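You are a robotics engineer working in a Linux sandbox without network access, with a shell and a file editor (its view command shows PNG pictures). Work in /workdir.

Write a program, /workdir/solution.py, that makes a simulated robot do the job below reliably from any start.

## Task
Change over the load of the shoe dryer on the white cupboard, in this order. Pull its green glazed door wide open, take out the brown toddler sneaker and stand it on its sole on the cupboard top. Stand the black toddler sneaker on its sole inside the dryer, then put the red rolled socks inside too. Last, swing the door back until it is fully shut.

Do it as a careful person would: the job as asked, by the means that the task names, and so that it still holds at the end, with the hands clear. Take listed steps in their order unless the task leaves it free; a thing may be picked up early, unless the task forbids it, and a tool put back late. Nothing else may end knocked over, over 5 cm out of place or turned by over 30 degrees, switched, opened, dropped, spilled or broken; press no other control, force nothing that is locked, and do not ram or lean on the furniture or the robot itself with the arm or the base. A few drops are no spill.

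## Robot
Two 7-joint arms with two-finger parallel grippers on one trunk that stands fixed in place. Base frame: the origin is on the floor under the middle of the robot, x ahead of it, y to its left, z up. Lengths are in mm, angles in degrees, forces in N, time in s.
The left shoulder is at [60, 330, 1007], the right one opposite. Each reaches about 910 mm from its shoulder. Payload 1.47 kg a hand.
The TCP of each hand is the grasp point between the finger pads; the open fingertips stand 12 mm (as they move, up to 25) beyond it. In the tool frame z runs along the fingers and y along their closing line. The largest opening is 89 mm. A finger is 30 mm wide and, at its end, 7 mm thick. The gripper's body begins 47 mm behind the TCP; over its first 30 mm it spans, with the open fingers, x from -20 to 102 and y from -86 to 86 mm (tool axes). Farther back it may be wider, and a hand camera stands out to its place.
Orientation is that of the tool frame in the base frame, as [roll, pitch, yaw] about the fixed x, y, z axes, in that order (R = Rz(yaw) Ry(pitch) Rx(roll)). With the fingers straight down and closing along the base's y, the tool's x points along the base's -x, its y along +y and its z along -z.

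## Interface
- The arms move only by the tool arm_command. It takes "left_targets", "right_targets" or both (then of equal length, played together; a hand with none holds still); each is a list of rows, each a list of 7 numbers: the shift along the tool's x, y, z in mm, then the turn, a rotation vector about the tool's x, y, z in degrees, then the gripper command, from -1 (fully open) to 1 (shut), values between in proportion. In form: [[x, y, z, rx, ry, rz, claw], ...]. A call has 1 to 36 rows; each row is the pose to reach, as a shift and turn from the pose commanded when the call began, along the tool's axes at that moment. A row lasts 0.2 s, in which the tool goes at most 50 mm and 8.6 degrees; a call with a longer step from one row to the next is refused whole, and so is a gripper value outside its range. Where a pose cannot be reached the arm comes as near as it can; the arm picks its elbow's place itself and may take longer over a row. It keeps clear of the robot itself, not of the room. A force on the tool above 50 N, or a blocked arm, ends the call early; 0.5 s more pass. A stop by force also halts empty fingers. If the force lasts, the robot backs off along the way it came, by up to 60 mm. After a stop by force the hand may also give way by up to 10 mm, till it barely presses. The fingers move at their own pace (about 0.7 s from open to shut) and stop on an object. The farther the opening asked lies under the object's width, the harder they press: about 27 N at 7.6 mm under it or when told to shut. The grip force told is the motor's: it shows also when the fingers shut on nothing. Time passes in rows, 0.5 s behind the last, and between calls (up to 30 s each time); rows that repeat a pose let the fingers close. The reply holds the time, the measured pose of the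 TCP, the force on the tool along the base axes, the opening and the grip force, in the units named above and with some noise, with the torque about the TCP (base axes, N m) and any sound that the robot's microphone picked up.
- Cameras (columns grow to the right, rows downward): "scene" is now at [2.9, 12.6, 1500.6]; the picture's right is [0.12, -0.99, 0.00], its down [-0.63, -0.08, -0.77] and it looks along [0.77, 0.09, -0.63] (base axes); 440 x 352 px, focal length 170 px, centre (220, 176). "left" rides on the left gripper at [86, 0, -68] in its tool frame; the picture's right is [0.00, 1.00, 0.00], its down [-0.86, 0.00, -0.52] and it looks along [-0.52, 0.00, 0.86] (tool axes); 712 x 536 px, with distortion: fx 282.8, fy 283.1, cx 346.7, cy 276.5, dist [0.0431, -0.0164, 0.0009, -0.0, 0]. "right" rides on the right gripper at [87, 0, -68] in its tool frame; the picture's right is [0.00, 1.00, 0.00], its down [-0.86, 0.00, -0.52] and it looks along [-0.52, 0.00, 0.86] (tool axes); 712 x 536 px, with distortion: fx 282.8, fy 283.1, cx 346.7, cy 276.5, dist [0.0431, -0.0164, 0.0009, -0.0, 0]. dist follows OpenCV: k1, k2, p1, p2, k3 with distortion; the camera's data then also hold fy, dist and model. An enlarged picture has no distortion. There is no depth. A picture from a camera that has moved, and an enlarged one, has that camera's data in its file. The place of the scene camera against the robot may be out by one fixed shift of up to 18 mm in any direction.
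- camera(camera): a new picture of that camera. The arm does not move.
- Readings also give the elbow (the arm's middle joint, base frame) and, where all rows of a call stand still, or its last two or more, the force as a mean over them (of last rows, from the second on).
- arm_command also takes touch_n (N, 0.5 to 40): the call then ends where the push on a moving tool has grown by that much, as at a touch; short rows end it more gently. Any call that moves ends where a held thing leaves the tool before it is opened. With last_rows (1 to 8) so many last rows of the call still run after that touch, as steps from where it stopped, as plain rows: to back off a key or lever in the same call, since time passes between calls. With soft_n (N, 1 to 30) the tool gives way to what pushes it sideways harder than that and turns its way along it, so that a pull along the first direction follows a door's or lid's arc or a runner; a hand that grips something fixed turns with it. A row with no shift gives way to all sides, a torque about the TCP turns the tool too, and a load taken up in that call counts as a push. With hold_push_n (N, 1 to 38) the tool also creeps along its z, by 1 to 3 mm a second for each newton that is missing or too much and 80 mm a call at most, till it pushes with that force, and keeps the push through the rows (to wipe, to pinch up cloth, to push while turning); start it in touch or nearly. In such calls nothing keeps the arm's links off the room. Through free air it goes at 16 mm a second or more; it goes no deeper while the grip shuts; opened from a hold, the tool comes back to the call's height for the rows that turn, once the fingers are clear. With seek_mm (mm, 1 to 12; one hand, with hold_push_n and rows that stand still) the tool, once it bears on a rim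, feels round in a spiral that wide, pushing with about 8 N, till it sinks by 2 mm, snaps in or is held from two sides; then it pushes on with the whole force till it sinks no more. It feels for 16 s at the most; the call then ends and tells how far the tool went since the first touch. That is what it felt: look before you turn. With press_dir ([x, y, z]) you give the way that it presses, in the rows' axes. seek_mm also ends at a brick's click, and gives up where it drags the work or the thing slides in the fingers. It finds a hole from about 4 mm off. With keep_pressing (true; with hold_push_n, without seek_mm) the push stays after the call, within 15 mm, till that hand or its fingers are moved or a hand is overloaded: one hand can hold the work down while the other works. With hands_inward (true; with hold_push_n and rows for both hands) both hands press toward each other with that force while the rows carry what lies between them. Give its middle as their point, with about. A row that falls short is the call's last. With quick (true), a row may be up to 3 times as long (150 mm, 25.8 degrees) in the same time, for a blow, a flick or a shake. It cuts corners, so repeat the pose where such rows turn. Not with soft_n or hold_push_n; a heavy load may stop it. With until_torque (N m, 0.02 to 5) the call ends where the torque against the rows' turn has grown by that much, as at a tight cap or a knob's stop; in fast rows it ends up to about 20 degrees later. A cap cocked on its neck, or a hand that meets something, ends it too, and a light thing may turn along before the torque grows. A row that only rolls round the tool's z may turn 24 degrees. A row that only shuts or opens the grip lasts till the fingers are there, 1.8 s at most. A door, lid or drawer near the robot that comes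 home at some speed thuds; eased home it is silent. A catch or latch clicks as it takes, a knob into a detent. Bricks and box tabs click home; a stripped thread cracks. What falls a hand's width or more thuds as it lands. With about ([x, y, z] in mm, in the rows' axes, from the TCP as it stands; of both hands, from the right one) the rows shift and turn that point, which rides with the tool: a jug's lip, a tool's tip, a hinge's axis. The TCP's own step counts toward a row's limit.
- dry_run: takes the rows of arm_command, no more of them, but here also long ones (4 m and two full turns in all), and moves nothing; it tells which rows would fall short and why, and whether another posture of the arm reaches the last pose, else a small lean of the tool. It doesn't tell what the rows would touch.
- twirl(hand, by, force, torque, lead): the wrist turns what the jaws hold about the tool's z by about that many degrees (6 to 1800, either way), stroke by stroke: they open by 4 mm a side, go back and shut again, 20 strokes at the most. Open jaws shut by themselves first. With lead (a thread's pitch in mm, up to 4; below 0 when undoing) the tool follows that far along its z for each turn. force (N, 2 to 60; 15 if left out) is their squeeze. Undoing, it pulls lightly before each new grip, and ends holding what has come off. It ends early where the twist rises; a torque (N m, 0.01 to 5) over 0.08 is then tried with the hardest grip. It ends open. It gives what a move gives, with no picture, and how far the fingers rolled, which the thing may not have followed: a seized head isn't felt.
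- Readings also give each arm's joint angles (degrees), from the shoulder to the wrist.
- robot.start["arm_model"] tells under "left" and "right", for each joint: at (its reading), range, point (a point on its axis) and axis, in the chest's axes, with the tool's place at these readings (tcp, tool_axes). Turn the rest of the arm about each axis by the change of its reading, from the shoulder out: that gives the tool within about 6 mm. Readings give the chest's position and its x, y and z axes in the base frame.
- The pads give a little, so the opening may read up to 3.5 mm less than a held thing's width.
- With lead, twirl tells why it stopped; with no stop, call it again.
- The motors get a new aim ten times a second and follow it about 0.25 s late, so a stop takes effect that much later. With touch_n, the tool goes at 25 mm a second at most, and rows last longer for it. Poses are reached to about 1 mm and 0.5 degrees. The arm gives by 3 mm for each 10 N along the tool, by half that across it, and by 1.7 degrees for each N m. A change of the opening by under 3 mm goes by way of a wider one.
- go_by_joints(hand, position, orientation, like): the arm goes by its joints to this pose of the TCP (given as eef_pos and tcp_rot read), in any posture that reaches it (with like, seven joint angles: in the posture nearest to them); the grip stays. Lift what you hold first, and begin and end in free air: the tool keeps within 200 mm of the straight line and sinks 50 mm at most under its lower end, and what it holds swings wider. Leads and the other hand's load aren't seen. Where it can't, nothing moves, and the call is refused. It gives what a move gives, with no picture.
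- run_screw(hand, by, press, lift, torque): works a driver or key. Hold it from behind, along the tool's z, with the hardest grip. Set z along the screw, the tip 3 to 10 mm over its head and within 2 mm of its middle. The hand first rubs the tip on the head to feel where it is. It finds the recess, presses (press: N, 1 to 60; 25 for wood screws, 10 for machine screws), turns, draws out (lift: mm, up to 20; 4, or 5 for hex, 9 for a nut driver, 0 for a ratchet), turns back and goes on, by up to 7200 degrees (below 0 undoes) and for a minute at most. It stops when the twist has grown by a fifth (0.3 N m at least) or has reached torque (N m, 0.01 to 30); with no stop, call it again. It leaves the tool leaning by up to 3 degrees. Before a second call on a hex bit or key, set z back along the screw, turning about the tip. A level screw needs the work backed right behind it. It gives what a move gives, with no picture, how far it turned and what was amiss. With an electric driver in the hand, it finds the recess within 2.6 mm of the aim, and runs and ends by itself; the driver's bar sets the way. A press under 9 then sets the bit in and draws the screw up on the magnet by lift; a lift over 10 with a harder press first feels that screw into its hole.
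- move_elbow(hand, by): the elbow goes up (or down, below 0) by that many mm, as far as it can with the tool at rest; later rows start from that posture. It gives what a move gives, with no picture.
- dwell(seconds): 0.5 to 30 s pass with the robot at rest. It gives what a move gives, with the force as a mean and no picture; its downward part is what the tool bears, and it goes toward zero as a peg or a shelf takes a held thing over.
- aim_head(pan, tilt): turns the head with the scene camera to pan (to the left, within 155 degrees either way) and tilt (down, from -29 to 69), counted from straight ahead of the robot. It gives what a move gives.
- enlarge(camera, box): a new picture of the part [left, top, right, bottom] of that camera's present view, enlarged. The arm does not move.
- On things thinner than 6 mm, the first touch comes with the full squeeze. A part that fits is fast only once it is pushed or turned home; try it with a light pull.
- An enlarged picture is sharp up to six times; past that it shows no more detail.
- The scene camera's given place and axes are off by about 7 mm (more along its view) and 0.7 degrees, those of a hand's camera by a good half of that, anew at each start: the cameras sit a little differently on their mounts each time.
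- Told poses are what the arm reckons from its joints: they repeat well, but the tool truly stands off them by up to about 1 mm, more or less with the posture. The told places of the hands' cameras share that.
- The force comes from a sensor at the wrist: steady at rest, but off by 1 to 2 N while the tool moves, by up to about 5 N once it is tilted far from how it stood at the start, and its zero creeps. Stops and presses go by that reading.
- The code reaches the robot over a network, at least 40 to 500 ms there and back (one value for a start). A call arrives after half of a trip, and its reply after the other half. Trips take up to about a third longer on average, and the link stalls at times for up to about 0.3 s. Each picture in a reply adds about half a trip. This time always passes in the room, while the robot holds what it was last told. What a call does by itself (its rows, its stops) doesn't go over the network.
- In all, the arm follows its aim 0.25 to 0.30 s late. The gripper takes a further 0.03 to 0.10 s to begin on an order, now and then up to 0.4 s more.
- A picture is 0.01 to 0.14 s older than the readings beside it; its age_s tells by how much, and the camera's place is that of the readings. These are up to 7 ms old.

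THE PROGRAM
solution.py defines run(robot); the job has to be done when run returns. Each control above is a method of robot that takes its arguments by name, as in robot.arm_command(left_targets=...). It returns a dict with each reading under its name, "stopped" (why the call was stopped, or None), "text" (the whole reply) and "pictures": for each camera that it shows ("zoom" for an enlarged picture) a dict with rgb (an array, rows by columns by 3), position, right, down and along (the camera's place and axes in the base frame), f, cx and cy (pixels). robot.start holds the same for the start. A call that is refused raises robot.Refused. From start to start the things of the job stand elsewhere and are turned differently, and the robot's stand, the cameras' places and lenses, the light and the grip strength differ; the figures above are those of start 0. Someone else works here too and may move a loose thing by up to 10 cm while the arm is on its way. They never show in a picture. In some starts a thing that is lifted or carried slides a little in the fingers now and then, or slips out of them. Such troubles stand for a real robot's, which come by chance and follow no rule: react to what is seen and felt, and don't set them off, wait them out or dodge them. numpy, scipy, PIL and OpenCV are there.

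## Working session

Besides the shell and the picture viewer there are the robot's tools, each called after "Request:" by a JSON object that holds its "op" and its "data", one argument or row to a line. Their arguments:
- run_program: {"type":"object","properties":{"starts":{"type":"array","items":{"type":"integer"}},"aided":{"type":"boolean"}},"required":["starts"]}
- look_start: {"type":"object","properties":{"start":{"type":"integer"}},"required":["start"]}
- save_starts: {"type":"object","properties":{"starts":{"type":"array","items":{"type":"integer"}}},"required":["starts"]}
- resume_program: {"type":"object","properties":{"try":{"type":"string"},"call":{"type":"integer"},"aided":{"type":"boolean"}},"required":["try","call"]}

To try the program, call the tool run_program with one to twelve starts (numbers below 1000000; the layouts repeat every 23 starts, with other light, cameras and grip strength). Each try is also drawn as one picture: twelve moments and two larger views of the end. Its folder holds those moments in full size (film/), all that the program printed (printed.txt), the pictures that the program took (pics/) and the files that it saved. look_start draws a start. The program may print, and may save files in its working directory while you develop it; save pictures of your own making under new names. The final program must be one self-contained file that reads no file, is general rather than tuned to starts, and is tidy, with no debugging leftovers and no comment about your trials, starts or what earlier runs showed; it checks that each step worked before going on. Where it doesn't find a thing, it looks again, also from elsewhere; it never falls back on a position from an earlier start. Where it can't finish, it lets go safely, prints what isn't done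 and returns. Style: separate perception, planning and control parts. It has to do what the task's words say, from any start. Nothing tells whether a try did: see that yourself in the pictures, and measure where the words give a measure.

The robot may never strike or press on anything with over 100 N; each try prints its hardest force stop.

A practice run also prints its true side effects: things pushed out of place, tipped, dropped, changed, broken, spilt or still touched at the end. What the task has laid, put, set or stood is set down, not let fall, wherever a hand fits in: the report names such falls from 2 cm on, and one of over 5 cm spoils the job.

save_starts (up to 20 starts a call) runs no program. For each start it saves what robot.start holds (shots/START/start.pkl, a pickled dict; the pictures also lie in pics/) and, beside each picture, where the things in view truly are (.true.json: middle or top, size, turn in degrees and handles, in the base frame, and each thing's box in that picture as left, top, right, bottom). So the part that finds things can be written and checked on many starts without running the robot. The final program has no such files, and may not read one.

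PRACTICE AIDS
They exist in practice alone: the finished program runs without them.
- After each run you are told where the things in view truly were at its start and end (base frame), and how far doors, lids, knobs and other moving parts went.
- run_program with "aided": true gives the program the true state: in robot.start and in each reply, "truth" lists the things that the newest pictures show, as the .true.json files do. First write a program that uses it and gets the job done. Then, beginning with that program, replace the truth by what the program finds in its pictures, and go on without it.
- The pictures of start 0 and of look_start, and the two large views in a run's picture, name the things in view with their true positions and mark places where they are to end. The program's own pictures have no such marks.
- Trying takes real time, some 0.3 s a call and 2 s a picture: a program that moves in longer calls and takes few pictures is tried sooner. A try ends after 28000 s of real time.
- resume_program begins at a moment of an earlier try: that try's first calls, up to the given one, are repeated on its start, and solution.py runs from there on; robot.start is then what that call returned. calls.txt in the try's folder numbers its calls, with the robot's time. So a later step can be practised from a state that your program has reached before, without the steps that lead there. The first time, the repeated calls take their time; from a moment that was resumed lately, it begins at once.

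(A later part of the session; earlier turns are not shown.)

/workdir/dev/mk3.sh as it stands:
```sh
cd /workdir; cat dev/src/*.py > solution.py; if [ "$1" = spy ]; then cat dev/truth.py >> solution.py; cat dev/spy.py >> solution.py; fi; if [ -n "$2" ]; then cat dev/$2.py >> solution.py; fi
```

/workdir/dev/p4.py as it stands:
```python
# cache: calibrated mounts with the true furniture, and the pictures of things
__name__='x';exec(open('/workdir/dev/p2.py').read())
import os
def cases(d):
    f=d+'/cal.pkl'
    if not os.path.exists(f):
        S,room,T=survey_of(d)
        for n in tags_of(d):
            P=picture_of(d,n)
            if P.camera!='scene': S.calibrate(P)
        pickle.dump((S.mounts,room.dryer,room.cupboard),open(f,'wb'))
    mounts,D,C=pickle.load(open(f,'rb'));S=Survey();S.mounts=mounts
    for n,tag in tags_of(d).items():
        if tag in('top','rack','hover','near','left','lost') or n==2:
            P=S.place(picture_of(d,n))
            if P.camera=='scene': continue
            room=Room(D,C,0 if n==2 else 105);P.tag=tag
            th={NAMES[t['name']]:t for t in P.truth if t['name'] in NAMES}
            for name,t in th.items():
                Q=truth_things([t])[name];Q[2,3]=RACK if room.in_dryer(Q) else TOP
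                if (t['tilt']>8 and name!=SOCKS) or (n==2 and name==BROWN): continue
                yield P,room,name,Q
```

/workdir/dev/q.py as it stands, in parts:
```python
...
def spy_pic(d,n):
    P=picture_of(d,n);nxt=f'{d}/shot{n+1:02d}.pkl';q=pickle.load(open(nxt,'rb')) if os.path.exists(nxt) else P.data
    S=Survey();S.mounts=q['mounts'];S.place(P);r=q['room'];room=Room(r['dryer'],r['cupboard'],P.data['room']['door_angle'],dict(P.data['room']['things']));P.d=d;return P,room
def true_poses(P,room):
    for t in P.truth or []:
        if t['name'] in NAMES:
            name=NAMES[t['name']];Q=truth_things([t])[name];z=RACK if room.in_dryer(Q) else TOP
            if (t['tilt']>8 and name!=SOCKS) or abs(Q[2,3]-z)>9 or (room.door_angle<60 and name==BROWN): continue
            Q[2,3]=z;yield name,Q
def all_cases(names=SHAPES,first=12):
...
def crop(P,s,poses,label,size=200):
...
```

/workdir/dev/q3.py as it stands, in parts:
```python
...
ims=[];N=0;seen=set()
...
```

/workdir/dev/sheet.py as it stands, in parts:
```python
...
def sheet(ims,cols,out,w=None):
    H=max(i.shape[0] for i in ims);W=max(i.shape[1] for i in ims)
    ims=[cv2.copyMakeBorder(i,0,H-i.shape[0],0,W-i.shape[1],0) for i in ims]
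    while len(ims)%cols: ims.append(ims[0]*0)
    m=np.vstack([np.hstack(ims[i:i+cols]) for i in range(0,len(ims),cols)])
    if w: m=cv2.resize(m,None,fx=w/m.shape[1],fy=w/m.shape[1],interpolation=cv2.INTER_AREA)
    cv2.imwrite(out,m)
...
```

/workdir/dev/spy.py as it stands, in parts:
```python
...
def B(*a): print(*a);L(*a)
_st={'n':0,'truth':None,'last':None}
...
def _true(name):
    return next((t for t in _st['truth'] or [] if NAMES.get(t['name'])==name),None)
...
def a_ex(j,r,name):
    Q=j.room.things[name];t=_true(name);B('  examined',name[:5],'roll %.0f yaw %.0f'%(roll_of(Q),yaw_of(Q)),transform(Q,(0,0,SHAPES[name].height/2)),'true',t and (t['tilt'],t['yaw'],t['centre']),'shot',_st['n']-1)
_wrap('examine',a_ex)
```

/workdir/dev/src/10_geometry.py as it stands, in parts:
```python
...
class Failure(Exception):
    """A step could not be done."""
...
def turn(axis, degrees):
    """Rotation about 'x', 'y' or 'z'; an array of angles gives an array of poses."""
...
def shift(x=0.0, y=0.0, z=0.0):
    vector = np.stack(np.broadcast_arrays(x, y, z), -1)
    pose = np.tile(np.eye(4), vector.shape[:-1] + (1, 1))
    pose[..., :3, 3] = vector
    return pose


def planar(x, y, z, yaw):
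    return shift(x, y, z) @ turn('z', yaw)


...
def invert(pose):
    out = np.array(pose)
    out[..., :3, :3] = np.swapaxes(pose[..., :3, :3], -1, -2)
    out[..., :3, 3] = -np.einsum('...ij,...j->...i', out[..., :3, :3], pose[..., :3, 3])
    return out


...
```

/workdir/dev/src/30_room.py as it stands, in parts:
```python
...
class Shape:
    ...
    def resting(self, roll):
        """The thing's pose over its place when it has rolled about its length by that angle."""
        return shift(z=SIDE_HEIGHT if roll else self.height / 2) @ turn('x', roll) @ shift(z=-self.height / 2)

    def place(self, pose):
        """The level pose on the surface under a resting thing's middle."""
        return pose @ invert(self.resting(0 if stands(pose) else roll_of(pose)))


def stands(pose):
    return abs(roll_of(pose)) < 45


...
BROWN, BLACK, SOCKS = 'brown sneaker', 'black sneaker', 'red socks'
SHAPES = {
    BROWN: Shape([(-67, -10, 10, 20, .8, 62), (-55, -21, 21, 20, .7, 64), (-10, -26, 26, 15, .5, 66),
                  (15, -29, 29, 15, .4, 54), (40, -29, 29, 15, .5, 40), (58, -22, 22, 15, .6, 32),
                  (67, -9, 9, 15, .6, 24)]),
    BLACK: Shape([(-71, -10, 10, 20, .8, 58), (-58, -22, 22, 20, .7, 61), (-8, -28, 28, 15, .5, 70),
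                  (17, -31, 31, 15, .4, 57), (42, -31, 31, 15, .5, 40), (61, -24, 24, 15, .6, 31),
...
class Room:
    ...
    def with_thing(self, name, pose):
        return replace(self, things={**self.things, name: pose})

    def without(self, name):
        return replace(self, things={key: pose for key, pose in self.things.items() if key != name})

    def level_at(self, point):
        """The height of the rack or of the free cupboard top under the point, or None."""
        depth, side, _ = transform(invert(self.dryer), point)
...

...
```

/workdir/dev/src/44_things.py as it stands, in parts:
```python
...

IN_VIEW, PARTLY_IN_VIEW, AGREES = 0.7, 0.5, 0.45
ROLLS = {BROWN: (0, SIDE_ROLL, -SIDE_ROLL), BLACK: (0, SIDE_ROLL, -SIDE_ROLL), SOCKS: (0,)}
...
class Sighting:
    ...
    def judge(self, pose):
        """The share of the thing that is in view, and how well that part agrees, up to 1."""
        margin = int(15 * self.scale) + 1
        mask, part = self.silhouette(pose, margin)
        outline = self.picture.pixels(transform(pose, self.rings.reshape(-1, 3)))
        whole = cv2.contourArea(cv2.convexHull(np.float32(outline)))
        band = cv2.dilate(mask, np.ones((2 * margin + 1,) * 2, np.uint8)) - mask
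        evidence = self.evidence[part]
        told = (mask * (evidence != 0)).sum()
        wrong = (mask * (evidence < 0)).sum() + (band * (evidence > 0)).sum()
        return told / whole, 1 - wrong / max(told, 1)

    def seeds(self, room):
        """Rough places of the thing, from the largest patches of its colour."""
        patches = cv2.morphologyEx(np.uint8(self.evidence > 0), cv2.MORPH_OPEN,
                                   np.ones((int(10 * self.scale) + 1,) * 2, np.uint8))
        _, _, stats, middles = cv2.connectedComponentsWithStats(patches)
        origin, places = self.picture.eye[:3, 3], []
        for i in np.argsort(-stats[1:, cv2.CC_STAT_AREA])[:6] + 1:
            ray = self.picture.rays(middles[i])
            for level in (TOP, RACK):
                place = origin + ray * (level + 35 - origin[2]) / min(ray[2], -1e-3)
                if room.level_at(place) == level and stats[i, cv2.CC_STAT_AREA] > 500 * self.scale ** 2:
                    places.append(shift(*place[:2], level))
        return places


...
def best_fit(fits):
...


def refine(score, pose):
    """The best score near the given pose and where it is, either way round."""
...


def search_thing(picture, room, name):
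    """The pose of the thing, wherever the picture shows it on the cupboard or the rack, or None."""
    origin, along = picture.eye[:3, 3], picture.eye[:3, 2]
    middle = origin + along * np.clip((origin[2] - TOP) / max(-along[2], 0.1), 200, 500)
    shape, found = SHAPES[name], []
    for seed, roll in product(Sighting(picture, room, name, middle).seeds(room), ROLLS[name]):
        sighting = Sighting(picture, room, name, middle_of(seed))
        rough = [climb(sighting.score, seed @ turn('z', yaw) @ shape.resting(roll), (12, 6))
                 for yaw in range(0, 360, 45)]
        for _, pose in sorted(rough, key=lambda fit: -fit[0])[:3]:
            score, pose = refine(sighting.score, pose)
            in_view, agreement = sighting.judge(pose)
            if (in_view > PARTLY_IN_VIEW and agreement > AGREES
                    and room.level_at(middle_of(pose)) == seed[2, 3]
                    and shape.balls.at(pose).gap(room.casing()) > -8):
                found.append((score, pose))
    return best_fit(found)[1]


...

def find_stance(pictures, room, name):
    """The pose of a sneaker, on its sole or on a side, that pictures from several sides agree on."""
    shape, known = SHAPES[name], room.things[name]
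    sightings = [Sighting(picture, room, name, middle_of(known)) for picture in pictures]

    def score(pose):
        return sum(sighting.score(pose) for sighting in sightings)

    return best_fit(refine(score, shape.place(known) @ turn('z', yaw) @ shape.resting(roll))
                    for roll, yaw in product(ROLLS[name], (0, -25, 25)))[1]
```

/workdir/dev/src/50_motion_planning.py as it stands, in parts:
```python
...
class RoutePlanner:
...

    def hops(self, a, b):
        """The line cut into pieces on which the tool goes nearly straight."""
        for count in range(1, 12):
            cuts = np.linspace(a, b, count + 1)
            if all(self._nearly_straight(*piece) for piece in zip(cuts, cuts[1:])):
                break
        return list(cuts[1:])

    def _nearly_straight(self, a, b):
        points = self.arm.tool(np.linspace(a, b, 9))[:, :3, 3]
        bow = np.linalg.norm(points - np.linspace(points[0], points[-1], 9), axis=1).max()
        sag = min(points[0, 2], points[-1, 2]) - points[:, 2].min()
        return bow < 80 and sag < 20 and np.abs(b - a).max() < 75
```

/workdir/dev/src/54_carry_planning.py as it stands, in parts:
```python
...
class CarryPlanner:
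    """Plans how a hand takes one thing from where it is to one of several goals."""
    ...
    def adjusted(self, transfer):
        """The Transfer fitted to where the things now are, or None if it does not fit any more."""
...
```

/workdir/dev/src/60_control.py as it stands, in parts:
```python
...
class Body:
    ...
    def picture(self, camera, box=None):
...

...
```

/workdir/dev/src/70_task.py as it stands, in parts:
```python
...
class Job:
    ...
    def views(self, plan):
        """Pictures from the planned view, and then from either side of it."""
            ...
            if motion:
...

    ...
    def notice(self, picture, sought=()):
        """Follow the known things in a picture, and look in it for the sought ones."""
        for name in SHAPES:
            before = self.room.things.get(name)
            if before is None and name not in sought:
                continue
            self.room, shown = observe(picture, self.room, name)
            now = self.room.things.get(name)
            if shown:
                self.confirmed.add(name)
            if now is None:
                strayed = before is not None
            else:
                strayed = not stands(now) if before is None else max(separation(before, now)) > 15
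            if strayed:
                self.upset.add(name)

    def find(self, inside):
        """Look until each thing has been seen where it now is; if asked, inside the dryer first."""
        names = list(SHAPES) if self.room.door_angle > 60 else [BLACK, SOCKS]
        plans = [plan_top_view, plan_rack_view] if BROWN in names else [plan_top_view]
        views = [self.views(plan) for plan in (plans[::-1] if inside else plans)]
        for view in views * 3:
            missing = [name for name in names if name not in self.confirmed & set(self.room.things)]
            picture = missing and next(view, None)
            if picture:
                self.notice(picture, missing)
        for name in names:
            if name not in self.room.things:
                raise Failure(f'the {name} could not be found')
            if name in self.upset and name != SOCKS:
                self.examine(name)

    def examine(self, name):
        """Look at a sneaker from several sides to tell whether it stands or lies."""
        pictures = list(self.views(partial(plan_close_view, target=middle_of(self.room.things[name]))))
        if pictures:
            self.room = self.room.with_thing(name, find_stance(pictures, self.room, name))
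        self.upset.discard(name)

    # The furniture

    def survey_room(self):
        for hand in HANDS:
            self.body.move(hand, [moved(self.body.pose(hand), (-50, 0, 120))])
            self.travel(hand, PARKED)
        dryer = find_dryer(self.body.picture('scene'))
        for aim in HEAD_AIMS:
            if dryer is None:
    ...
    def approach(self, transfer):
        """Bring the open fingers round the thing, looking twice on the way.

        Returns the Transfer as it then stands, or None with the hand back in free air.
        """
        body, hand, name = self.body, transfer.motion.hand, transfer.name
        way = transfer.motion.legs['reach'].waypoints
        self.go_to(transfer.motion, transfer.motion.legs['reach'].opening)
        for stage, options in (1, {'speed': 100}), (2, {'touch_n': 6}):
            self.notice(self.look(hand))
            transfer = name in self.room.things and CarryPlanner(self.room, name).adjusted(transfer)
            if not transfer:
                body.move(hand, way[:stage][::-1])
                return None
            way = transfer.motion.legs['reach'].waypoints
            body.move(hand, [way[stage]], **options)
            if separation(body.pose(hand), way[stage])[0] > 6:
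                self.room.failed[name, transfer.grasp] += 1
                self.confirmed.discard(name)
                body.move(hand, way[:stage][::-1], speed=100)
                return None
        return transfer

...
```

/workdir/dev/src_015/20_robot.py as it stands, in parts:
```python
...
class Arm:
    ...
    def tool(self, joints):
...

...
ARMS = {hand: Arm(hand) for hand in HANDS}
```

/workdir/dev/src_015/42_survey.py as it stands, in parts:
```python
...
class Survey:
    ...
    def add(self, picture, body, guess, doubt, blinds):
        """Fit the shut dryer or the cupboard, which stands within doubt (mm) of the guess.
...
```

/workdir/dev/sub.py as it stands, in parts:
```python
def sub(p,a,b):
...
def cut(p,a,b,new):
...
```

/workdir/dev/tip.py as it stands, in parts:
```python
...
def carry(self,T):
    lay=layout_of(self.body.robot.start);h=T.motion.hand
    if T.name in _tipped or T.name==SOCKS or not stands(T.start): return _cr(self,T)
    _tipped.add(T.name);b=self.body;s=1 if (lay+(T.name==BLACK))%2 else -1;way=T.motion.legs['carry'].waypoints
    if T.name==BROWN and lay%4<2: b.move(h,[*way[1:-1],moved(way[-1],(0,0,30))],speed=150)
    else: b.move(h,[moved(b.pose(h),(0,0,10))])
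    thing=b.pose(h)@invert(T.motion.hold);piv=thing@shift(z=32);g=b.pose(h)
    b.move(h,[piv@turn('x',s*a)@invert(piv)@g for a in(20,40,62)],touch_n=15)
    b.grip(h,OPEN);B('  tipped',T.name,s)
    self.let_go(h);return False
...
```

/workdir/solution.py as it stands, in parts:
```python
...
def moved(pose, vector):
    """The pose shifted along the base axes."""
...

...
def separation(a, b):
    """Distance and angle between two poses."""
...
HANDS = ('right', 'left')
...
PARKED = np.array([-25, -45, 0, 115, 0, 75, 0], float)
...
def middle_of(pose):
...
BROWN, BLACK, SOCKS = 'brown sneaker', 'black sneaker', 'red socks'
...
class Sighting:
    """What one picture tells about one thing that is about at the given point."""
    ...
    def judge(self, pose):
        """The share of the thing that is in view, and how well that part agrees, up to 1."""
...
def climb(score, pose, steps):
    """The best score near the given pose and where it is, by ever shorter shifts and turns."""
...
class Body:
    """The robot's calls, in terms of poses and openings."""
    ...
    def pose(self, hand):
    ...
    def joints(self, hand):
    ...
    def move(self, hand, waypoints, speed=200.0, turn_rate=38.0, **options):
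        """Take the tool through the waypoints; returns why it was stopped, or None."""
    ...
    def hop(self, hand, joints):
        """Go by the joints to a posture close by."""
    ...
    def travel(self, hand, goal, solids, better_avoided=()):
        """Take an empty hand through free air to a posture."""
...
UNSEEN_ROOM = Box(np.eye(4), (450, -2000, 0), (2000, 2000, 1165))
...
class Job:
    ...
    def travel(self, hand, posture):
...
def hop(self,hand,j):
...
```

```bash
cd /workdir; export OMP_NUM_THREADS=1 OPENBLAS_NUM_THREADS=1; grep -h astray runs/016*/log.txt; grep -B3 -A4 "astray" runs/016_start2/log.txt | cut -c1-200 | head -30; cat > dev/r6.py <<'E'
__name__='x';exec(open('/workdir/dev/q.py').read())
d='/workdir/runs/016_start20';ims=[]
for n in (18,19,20,21,22,23):
    P,room=spy_pic(d,n)
    for name,Q in true_poses(P,room):
        if name==BLACK:
            s=Sighting(P,room,name,middle_of(Q));R=climb(s.score,Q,(4,2,1))[1];print(n,s.judge(Q),s.judge(R),separation(Q,R));ims.append(crop(P,s,[Q,R],str(n),260))
cv2.imwrite('dev/sheet.png',np.vstack([np.hstack(ims[i:i+3]) for i in range(0,len(ims)//3*3,3)]))
E
python dev/r6.py
cat dev/src/*.py > solution.py; cat >> solution.py <<'E'
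def run(robot):
    np.set_printoptions(precision=0,suppress=True,linewidth=170)
    b=Body(robot)
    for hand in HANDS:
        b.move(hand, [moved(b.pose(hand), (-50, 0, 120))]);b.travel(hand,PARKED,[UNSEEN_ROOM])
    for q5,q7 in (0,0),(0,60),(40,0),(90,0),(0,120),(0,-60):
        out=[]
        for q6 in (75,40,10,-10,-25,-40,-55,-70,-85):
            j=np.array([-25,-45,0,85,q5,q6,q7],float)
            try:
                b.hop('right',j);e=b.joints('right')-j;out.append(f'{q6}:{np.abs(e).max():.0f}')
                if np.abs(e).max()>20: break
            except Failure as f: out.append(f'{q6}:{str(f)[:150]}');break
        print(q5,q7,*out)
        b.travel('right',np.array([-25,-45,0,85,0,40,0.]),[UNSEEN_ROOM])
E
```

```text
  astray [ 39.9  23.   13.8 103.1  -4.8 -56.8   8.5] [ -95.8  -46.7   82.8    0.3  180.1   98.3 -148.1]
  astray [ 38.4   4.1  -5.7 135.8  13.8   8.3  -0.6] [-11.2  -0.   11.    0.2  -3.1  -0.2   2.4]
  astray [ 68.3  32.  -27.   87.4  -8.6 -39.   40. ] [  20.2   -4.9  -19.6   -9.5  177.2   59.2 -170.6]
  astray [ 77.5   5.7 -26.2 110.2  18.9 -16.    7.7] [  8.8   0.3 -10.9   0.6  -8.    0.2   8.6]
216.4 r J [358.5, -469.6, 1282.8] F [0.6, -0.2, -0.2] w 88.8 0.0
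219.6 l J [641.8, 168.8, 1331.6] F [0.0, 0.5, -0.5] w 88.8 0.1
223.9 l J [480.4, -211.8, 1282.7] F [-0.6, 1.2, -0.7] w 88.8 0.0
  astray [ 39.9  23.   13.8 103.1  -4.8 -56.8   8.5] [ -95.8  -46.7   82.8    0.3  180.1   98.3 -148.1]
226.6 l J [447.1, -181.4, 1243.3] F [-0.3, 0.8, -0.7] w 88.8 0.0
228.6 l J [480.3, -204.7, 1133.8] F [0.4, 0.5, -1.1] w 88.8 0.1
231.3 l J [304.1, -350.8, 1020.7] F [0.1, 0.2, -0.6] w 88.8 0.1
233.3 l J [489.1, -213.7, 899.6] F [0.4, 0.4, -0.4] w 88.8 0.1
18 (np.float64(0.6283045441110272), np.float64(0.6011337284205102)) (np.float64(0.6283472395563753), np.float64(0.6135896760600474)) (np.float64(1.4142135623731151), np.float64(1.5000000000000004))
19 (np.float64(1.0140947516922587), np.float64(0.8072490395857692)) (np.float64(1.013222827897328), np.float64(0.8151176372434507)) (np.float64(1.0000000000000284), np.float64(0.0))
20 (np.float64(0.9881675699570902), np.float64(0.8591260451175264)) (np.float64(0.9868282065468362), np.float64(0.883127180463051)) (np.float64(1.0000000000000242), np.float64(3.0000000000000004))
21 (np.float64(1.0035649482439242), np.float64(0.2788586251621271)) (np.float64(1.0009749562958778), np.float64(0.2870350462266179)) (np.float64(3.0971399826323944), np.float64(3.0000000000000004))
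22 (np.float64(0.9821099182466883), np.float64(0.4172490813459183)) (np.float64(0.9825782442951713), np.float64(0.4008258578954863)) (np.float64(1.9999999999998863), np.float64(1.5000000000000004))
23 (np.float64(1.0153349445317885), np.float64(0.7410531114656941)) (np.float64(1.012279559938296), np.float64(0.7583219334245326)) (np.float64(1.9999999999999858), np.float64(0.0))
```

Request:
{"op": "run_program", "data": {
  "starts": [2],
  "aided": true
}}

```text
start 2: the program ran to its end; ended at 107 s after 72 calls; force stops 0; side effects: none; picture: runs/017_start2/film.png
truly, at the start (base frame, mm): shoe dryer door middle [569.0, 60.0, 953.0], turned to 0.0 degrees (shut 0.0, open 110.0); right toddler suede sneaker middle [680.0, 20.0, 869.0], turned -180.0 degrees; shoe-care cupboard top top [755.0, 250.0, 800.0], turned -90.0 degrees; right toddler mesh sneaker middle [593.0, -325.0, 835.0], turned 73.0 degrees; shoe dryer top [740.0, 70.0, 836.0], turned 90.0 degrees; rolled socks middle [725.0, -333.0, 830.0], turned -69.0 degrees; start button of the shoe dryer middle [558.0, -80.0, 1128.0], slid to -0.0 (shut 0.0, open 4.0); shoe dryer middle [756.0, 70.0, 977.0], turned 90.0 degrees
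truly, at the end (base frame, mm): shoe dryer door middle [569.0, 60.0, 953.0], turned to 0.0 degrees (shut 0.0, open 110.0); right toddler suede sneaker middle [680.0, 20.0, 869.0], turned -180.0 degrees; right toddler mesh sneaker middle [593.0, -325.0, 835.0], turned 73.0 degrees; shoe dryer top [740.0, 70.0, 836.0], turned 90.0 degrees; rolled socks middle [725.0, -333.0, 830.0], turned -69.0 degrees
truly, parts that move: shoe dryer door turns from 0 (shut) to 110 (open) degrees: 0 at the start, 0 to 0 on the way, 0 at the end; start button of the shoe dryer slides from 0 (shut) to 4 (open) mm: -0 at the start, -0 to -0 on the way, -0 at the end
0 0 75:2 40:1 10:2 -10:2 -25:2 -40:2 -55:1 -70:1 -85:1
0 60 75:0 40:0 10:1 -10:2 -25:2 -40:3 -55:4 -70:2 -85:3
40 0 75:2 40:2 10:0 -10:2 -25:1 -40:2 -55:0 -70:0 -85:0
90 0 75:3 40:2 10:2 -10:0 -25:1 -40:1 -55:0 -70:0 -85:0
0 120 75:1 40:2 10:4 -10:5 -25:7 -40:5 -55:6 -70:5 -85:4
0 -60 75:2 40:2 10:3 -10:3 -25:4 -40:0 -55:0 -70:1 -85:1
```

View /workdir/dev/sheet.png

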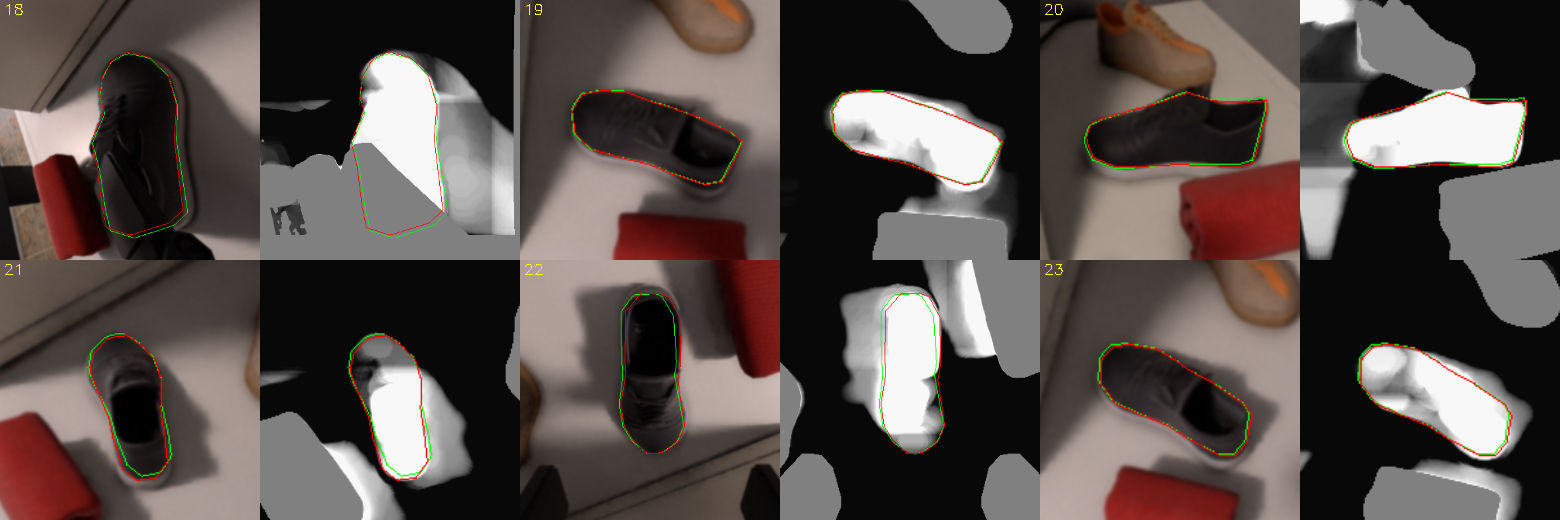

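```bash
cd /workdir; export OMP_NUM_THREADS=1 OPENBLAS_NUM_THREADS=1; cat dev/src/*.py > solution.py; cat >> solution.py <<'E'
def run(robot):
    np.set_printoptions(precision=0,suppress=True,linewidth=170)
    b=Body(robot)
    for hand in HANDS:
        b.move(hand, [moved(b.pose(hand), (-50, 0, 120))]);b.travel(hand,PARKED,[UNSEEN_ROOM])
    for hand,goal in ('left',[39.9,23,13.8,103.1,-4.8,-56.8,8.5]),('right',[31.6,12.9,30.1,121,15,-46.5,-23.7]),('right',[45,20,-27,95,-8.6,-39,40]):
        for n in (2,3,4,6):
            out=[];done=[PARKED]
            for j in np.linspace(PARKED,goal,n+1)[1:]:
                try:
                    t=b.readings['clock'];b.hop(hand,j);e=b.joints(hand)-j;out.append(f'{np.abs(e).max():.0f}({b.readings["clock"]-t:.1f}s)')
                    if np.abs(e).max()>20: out.append(b.readings['text'][-150:].replace('\n',' '));break
                except Failure as f: out.append(str(f)[:150]);break
            print(hand,n,*out)
            b.travel(hand,PARKED,[UNSEEN_ROOM])
E
cat dev/q1.py dev/q3.py
```

```text
exec(open('/workdir/dev/q.py').read())
names=[n for n in SHAPES if n[:3] in sys.argv[1]];first=int(sys.argv[2]) if len(sys.argv)>2 else 12
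ims=[];R=[]
for P,room,name,Q in all_cases(names,first):
    s=Sighting(P,room,name,Q[:3,3]+(0,0,30));vis,ag=s.judge(Q)
    if vis<.6: continue
    t=time.time();F=search_thing(P,room,name);t=time.time()-t
    e=np.full(3,99.) if F is None else err(F,Q);j=(0,0) if F is None else s.judge(F)
    if name==SOCKS and F is not None: e=err(F@turn('z',180*(abs(e[2])>90)),Q)+(0,4,0)
    a,b=climb(s.score,Q,(4,2,1))[0],climb(s.score,Q@turn('z',180),(12,6,4,2,1))[0]
    bad=np.abs(e/(7,5,7)).max()>1 or j[1]<.6 or(name!=SOCKS and a-b<250);R.append((name,*e,vis,*j,t,a-b))
    if bad: ims.append(crop(P,s,[Q,F],f'{P.d[-11:].replace("start","")} #{P.n} {e.round().astype(int)} ag{j[1]:.2f} fl{a-b:.0f}'))
for name in names:
    A=np.array([r[1:] for r in R if r[0]==name])
    print(name,len(A),'median',np.median(A[:,:3],0),'abs90',np.percentile(np.abs(A[:,:3]),90,0),'max',np.abs(A[:,:3]).max(0),'agree',np.percentile(A[:,5],[0,10,50]).round(2).tolist(),'t',A[:,6].mean().round(2),'flip',np.percentile(A[:,7],[0,10,50]))
print(len(ims))
if ims: sheet(ims[:24],4,'dev/sheet.png',1600)
# false finds: search where the thing is out of view
exec(open('/workdir/dev/q.py').read())
ims=[];N=0;seen=set()
for P,room,_,_ in all_cases(SHAPES,int(sys.argv[1])):
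    if (P.d,P.n) in seen: continue
    seen.add((P.d,P.n));T={NAMES[t['name']]:t for t in P.truth if t['name'] in NAMES}
    for name in SHAPES:
        if room.door_angle<60 and name==BROWN: continue
        Q=truth_things([T[name]])[name] if name in T else None
        if Q is not None and Sighting(P,room,name,Q[:3,3]+(0,0,30)).judge(Q)[0]>.6: continue
        N+=1;F=search_thing(P,room,name)
        if F is not None and(Q is None or separation(F,Q)[0]>15):
            s=Sighting(P,room,name,F[:3,3]+(0,0,30));ims.append(crop(P,s,[F],f'{P.d[-11:].replace("start","")} #{P.n} {name[:3]} {Q is not None} %.2f %.2f s%.0f'%(*s.judge(F),s.score(F))))
print(N,len(ims))
if ims: sheet(ims[:24],4,'dev/sheet0.png',1600)
```

Request:
{"op": "run_program", "data": {
  "starts": [2],
  "aided": true
}}

```text
start 2: the program ran to its end; ended at 147 s after 77 calls; force stops 0; side effects: none; picture: runs/018_start2/film.png
truly, at the start (base frame, mm): shoe dryer door middle [569.0, 60.0, 953.0], turned to 0.0 degrees (shut 0.0, open 110.0); right toddler suede sneaker middle [680.0, 20.0, 869.0], turned -180.0 degrees; shoe-care cupboard top top [755.0, 250.0, 800.0], turned -90.0 degrees; right toddler mesh sneaker middle [593.0, -325.0, 835.0], turned 73.0 degrees; shoe dryer top [740.0, 70.0, 836.0], turned 90.0 degrees; rolled socks middle [725.0, -333.0, 830.0], turned -69.0 degrees; start button of the shoe dryer middle [558.0, -80.0, 1128.0], slid to -0.0 (shut 0.0, open 4.0); shoe dryer middle [756.0, 70.0, 977.0], turned 90.0 degrees
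truly, at the end (base frame, mm): shoe dryer door middle [569.0, 60.0, 953.0], turned to 0.0 degrees (shut 0.0, open 110.0); right toddler suede sneaker middle [680.0, 20.0, 869.0], turned -180.0 degrees; right toddler mesh sneaker middle [593.0, -325.0, 835.0], turned 73.0 degrees; shoe dryer top [740.0, 70.0, 836.0], turned 90.0 degrees; rolled socks middle [725.0, -333.0, 830.0], turned -69.0 degrees
truly, parts that move: shoe dryer door turns from 0 (shut) to 110 (open) degrees: 0 at the start, 0 to 0 on the way, 0 at the end; start button of the shoe dryer slides from 0 (shut) to 4 (open) mm: -0 at the start, -0 to -0 on the way, -0 at the end
left 2 2(2.2s) 180(4.3s) 95.0, -261.0, 1251.0] chest position: [-0.3, -0.2, 1007.0] chest axes: [[1.0, 0.0, 0.0], [0.0, 1.0, 0.0], [0.0, 0.0, 1.0]] head pan, tilt: [6.5, 49.3]
left 3 0(1.8s) 66(2.2s) 261.0, 1251.0] chest position: [-0.3, -0.2, 1007.0] chest axes: [[1.0, -0.0001, 0.0], [0.0001, 1.0, 0.0], [0.0, 0.0, 1.0]] head pan, tilt: [6.5, 49.3]
left 4 0(2.2s) 0(1.5s) 72(3.1s) 96.0, -260.9, 1250.9] chest position: [-0.3, -0.2, 1007.0] chest axes: [[1.0, 0.0, 0.0], [0.0, 1.0, 0.0], [0.0, 0.0, 1.0]] head pan, tilt: [6.5, 49.3]
left 6 1(1.4s) 0(2.0s) 4(1.4s) 9(1.2s) 0(1.3s) 1(2.0s)
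right 2 2(2.2s) 147(3.8s) 41.1, -165.0, 1233.1] chest position: [-0.3, -0.2, 1007.0] chest axes: [[1.0, 0.0, 0.0], [0.0, 1.0, 0.0], [0.0, 0.0, 1.0]] head pan, tilt: [6.5, 49.3]
right 3 1(2.4s) 1(1.7s) 62(2.3s) 82.9, -287.9, 1200.2] chest position: [-0.3, -0.2, 1007.0] chest axes: [[1.0, 0.0, 0.0], [0.0, 1.0, 0.0], [0.0, 0.0, 1.0]] head pan, tilt: [6.5, 49.3]
right 4 1(1.5s) 1(2.3s) 4(1.4s) 2(1.4s)
right 6 0(2.0s) 1(1.2s) 2(1.2s) 2(1.4s) 3(1.2s) 3(2.0s)
right 2 106(3.2s) 23.1, -159.1, 1242.3] chest position: [-0.3, -0.2, 1007.0] chest axes: [[1.0, 0.0, 0.0], [0.0, 1.0, 0.0], [0.0, 0.0, 1.0]] head pan, tilt: [6.5, 49.3]
right 3 0(1.6s) 115(2.5s) 20.1, -185.1, 1260.0] chest position: [-0.3, -0.2, 1007.0] chest axes: [[1.0, 0.0, 0.0], [0.0, 1.0, 0.0], [0.0, 0.0, 1.0]] head pan, tilt: [6.5, 49.3]
right 4 1(1.4s) 1(1.5s) 30(1.5s) 322.1, 1296.1] chest position: [-0.3, -0.2, 1007.0] chest axes: [[1.0, 0.0001, 0.0], [-0.0001, 1.0, 0.0], [0.0, 0.0, 1.0]] head pan, tilt: [6.5, 49.3]
right 6 0(1.2s) 0(1.3s) 1(1.2s) 11(1.2s) 6(1.2s) 3(1.2s)
```

```bash
cd /workdir; export OMP_NUM_THREADS=1 OPENBLAS_NUM_THREADS=1; cat > dev/e8.py <<'E'
from sub import *
cut('src/50_motion_planning.py','    def hops(',None,'''    def hops(self, a, b):
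        """The line cut into pieces on which the tool goes nearly straight.

        They are short near the shoulder's dead point, where the robot may else pick another posture.
        """
        line = np.linspace(a, b, 9)
        points = self.arm.tool(line)[:, :3, 3]
        bow = np.linalg.norm(points - np.linspace(points[0], points[-1], 9), axis=1).max()
        sag = min(points[0, 2], points[-1, 2]) - points[:, 2].min()
        longest = 24 if np.abs(line[:, 1]).min() < 15 else 70
        if bow < 80 and sag < 20 and np.abs(b - a).max() < longest:
            return [b]
        return self.hops(a, line[4]) + self.hops(line[4], b)
''')
sub('src/44_things.py','''        wrong = (mask * (evidence < 0)).sum() + (band * (evidence > 0)).sum()
''','''        if self.name == BLACK and told:
            # Its shadow is dark too, but not as dark as the sneaker itself.
            light = self.picture.light[part]
            band *= light < np.percentile(light[mask * evidence != 0], 70) + 0.15
        wrong = (mask * (evidence < 0)).sum() + (band * (evidence > 0)).sum()
''')
sub('src/70_task.py','''            transfer = name in self.room.things and CarryPlanner(self.room, name).adjusted(transfer)
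            if not transfer:
                body.move(hand, way[:stage][::-1])
                return None
            way = transfer.motion.legs['reach'].waypoints
''','''            adjusted = name in self.room.things and CarryPlanner(self.room, name).adjusted(transfer)
            if not adjusted:
                self.room.failed[name, transfer.grasp] += 0.5
                body.move(hand, way[:stage][::-1])
                return None
            transfer, way = adjusted, adjusted.motion.legs['reach'].waypoints
''')
E
cd dev; python e8.py; cd ..; cat > dev/q5.py <<'E'
# agreement at the true pose, and at wrong poses that the tracker could settle on
exec(open('/workdir/dev/q.py').read())
names=[n for n in SHAPES if n[:3] in sys.argv[1]];rng=np.random.default_rng(0);A=[];W=[];ims=[]
for P,room,name,Q in all_cases(names,int(sys.argv[2])):
    s=Sighting(P,room,name,middle_of(Q));vis,ag=s.judge(Q)
    if vis<IN_VIEW: continue
    R=climb(s.score,Q,(4,2,1))[1];a=s.judge(R)[1];A.append((a,*separation(Q,R)))
    if a<.6 or max(separation(Q,R))>8: ims.append(crop(P,s,[Q,R],f'{P.d[-11:].replace("start","")} #{P.n} ag{a:.2f} %.0f %.0f'%separation(Q,R)))
    for k in range(4):
        an=rng.uniform(0,6.3);K=Q@planar(*rng.uniform(20,90)*np.array([np.cos(an),np.sin(an)]),0,rng.normal(0,15));s=Sighting(P,room,name,middle_of(K))
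        if s.judge(K)[0]<IN_VIEW: continue
        R=climb(s.score,K,(4,2,1))[1]
        if max(separation(K,R))<10: W.append(s.judge(R)[1])
A=np.array(A);print(len(A),'agree',np.percentile(A[:,0],[0,1,5,20,50]).round(2).tolist(),'off',np.percentile(A[:,1:],[90,99,100],0).round(1).tolist(),'stuck wrong',len(W),np.sort(W)[-6:].round(2).tolist())
if ims: sheet(ims[:24],4,'dev/sheet.png',1600)
E
timeout 560 python dev/q5.py bla 12 > dev/o1.txt & timeout 560 python dev/q3.py 15 > dev/o2.txt; wait; cat dev/o1.txt dev/o2.txt
```

```text
242 agree [0.52, 0.56, 0.65, 0.85, 0.92] off [[3.6, 1.5], [4.5, 3.0], [5.4, 3.0]] stuck wrong 9 [0.19, 0.24, 0.28, 0.45, 0.55, 0.57]
286 9
```

View /workdir/dev/sheet0.png

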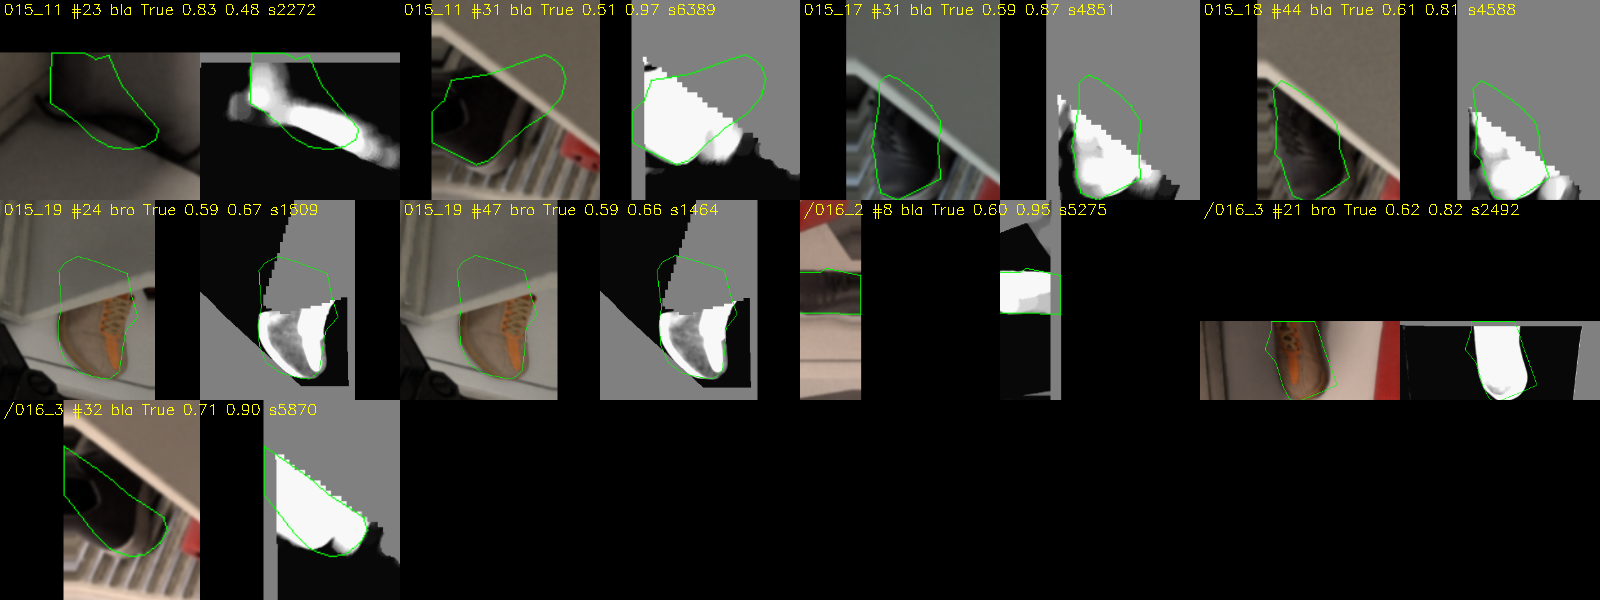

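```bash
cd /workdir; export OMP_NUM_THREADS=1 OPENBLAS_NUM_THREADS=1; cat > dev/e8.py <<'E'
from sub import *
P='src/44_things.py'
sub(P,'IN_VIEW, PARTLY_IN_VIEW, AGREES = 0.7, 0.5, 0.45','IN_VIEW, PARTLY_IN_VIEW = 0.7, 0.5\nAGREES, AGREES_WELL = 0.45, 0.55')
sub(P,'''            in_view, agreement = sighting.judge(pose)
            if (in_view > PARTLY_IN_VIEW and agreement > AGREES
                    and room.level_at(middle_of(pose)) == seed[2, 3]
''','''            if (sighting.bears_out(pose) and room.level_at(middle_of(pose)) == seed[2, 3]
''')
sub(P,'''    def seeds(self, room):''','''    def bears_out(self, pose):
        in_view, agreement = self.judge(pose)
        return in_view > PARTLY_IN_VIEW and agreement > AGREES_WELL

    def seeds(self, room):''')
cut(P,'def find_stance(',None,'''def find_stance(pictures, room, name):
    """The sneaker's pose, on its sole or on a side, that pictures from several sides agree on, or None."""
    shape, known = SHAPES[name], room.things[name]
    sightings = [Sighting(picture, room, name, middle_of(known)) for picture in pictures]

    def score(pose):
        return sum(sighting.score(pose) for sighting in sightings)

    _, pose = best_fit(refine(score, shape.place(known) @ turn('z', yaw) @ shape.resting(roll))
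                       for roll, yaw in product(ROLLS[name], (0, -25, 25)))
    return pose if any(sighting.bears_out(pose) for sighting in sightings) else None
''')
T='src/70_task.py'
cut(T,'        for view in views * 3:','    # The furniture','''        for view in views * 4:
            for name in (BROWN, BLACK):
                if name in self.upset & self.confirmed:
                    self.examine(name)
            missing = [name for name in names if name not in self.confirmed]
            picture = missing and next(view, None)
            if picture:
                self.notice(picture, missing)
        for name in names:
            if name not in self.room.things:
                raise Failure(f'the {name} could not be found')

    def examine(self, name):
        """Look at a sneaker from several sides to tell whether it stands or lies."""
        pictures = list(self.views(partial(plan_close_view, target=middle_of(self.room.things[name]))))
        pose = find_stance(pictures, self.room, name) if pictures else self.room.things[name]
        if pose is None:
            self.room = self.room.without(name)
            self.confirmed.discard(name)
        else:
            self.room = self.room.with_thing(name, pose)
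            self.upset.discard(name)

''')
cut(T,'            if shown:\n','    def find(','''            if now is None:
                self.confirmed.discard(name)
                strayed = before is not None
            else:
                strayed = not stands(now) if before is None else max(separation(before, now)) > 15
            if shown:
                self.confirmed.add(name)
            if strayed:
                self.upset.add(name)

''')
sub('spy.py',"    Q=j.room.things[name];t=_true(name)","    if name not in j.room.things: return B('  examined: not there',name,_st['n']-1)\n    Q=j.room.things[name];t=_true(name)")
sub('tip.py','''    if T.name==BROWN and lay%4<2: b.move(h,[*way[1:-1],moved(way[-1],(0,0,30))],speed=150)
    else: b.move(h,[moved(b.pose(h),(0,0,10))])
    thing=b.pose(h)@invert(T.motion.hold);piv=thing@shift(z=32);g=b.pose(h)
    b.move(h,[piv@turn('x',s*a)@invert(piv)@g for a in(20,40,62)],touch_n=15)
''','''    if T.name==BROWN and lay%4<2: b.move(h,[*way[1:-1],moved(way[-1],(0,0,50))],speed=150)
    else: b.move(h,[moved(b.pose(h),(0,0,30))])
    g=b.pose(h)
    if abs(b.joints(h)[6])>65: s=-np.sign(b.joints(h)[6])*ARMS[h].side
    b.move(h,[g@turn('z',s*a) for a in(50,100)],touch_n=15)
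    b.move(h,[moved(b.pose(h),(0,0,-30))],touch_n=4)
''')
E
cd dev; python e8.py; cd ..; sh dev/mk3.sh spy tip; python -c "import solution"; rm -f log.txt
```

```text
(no output)
```

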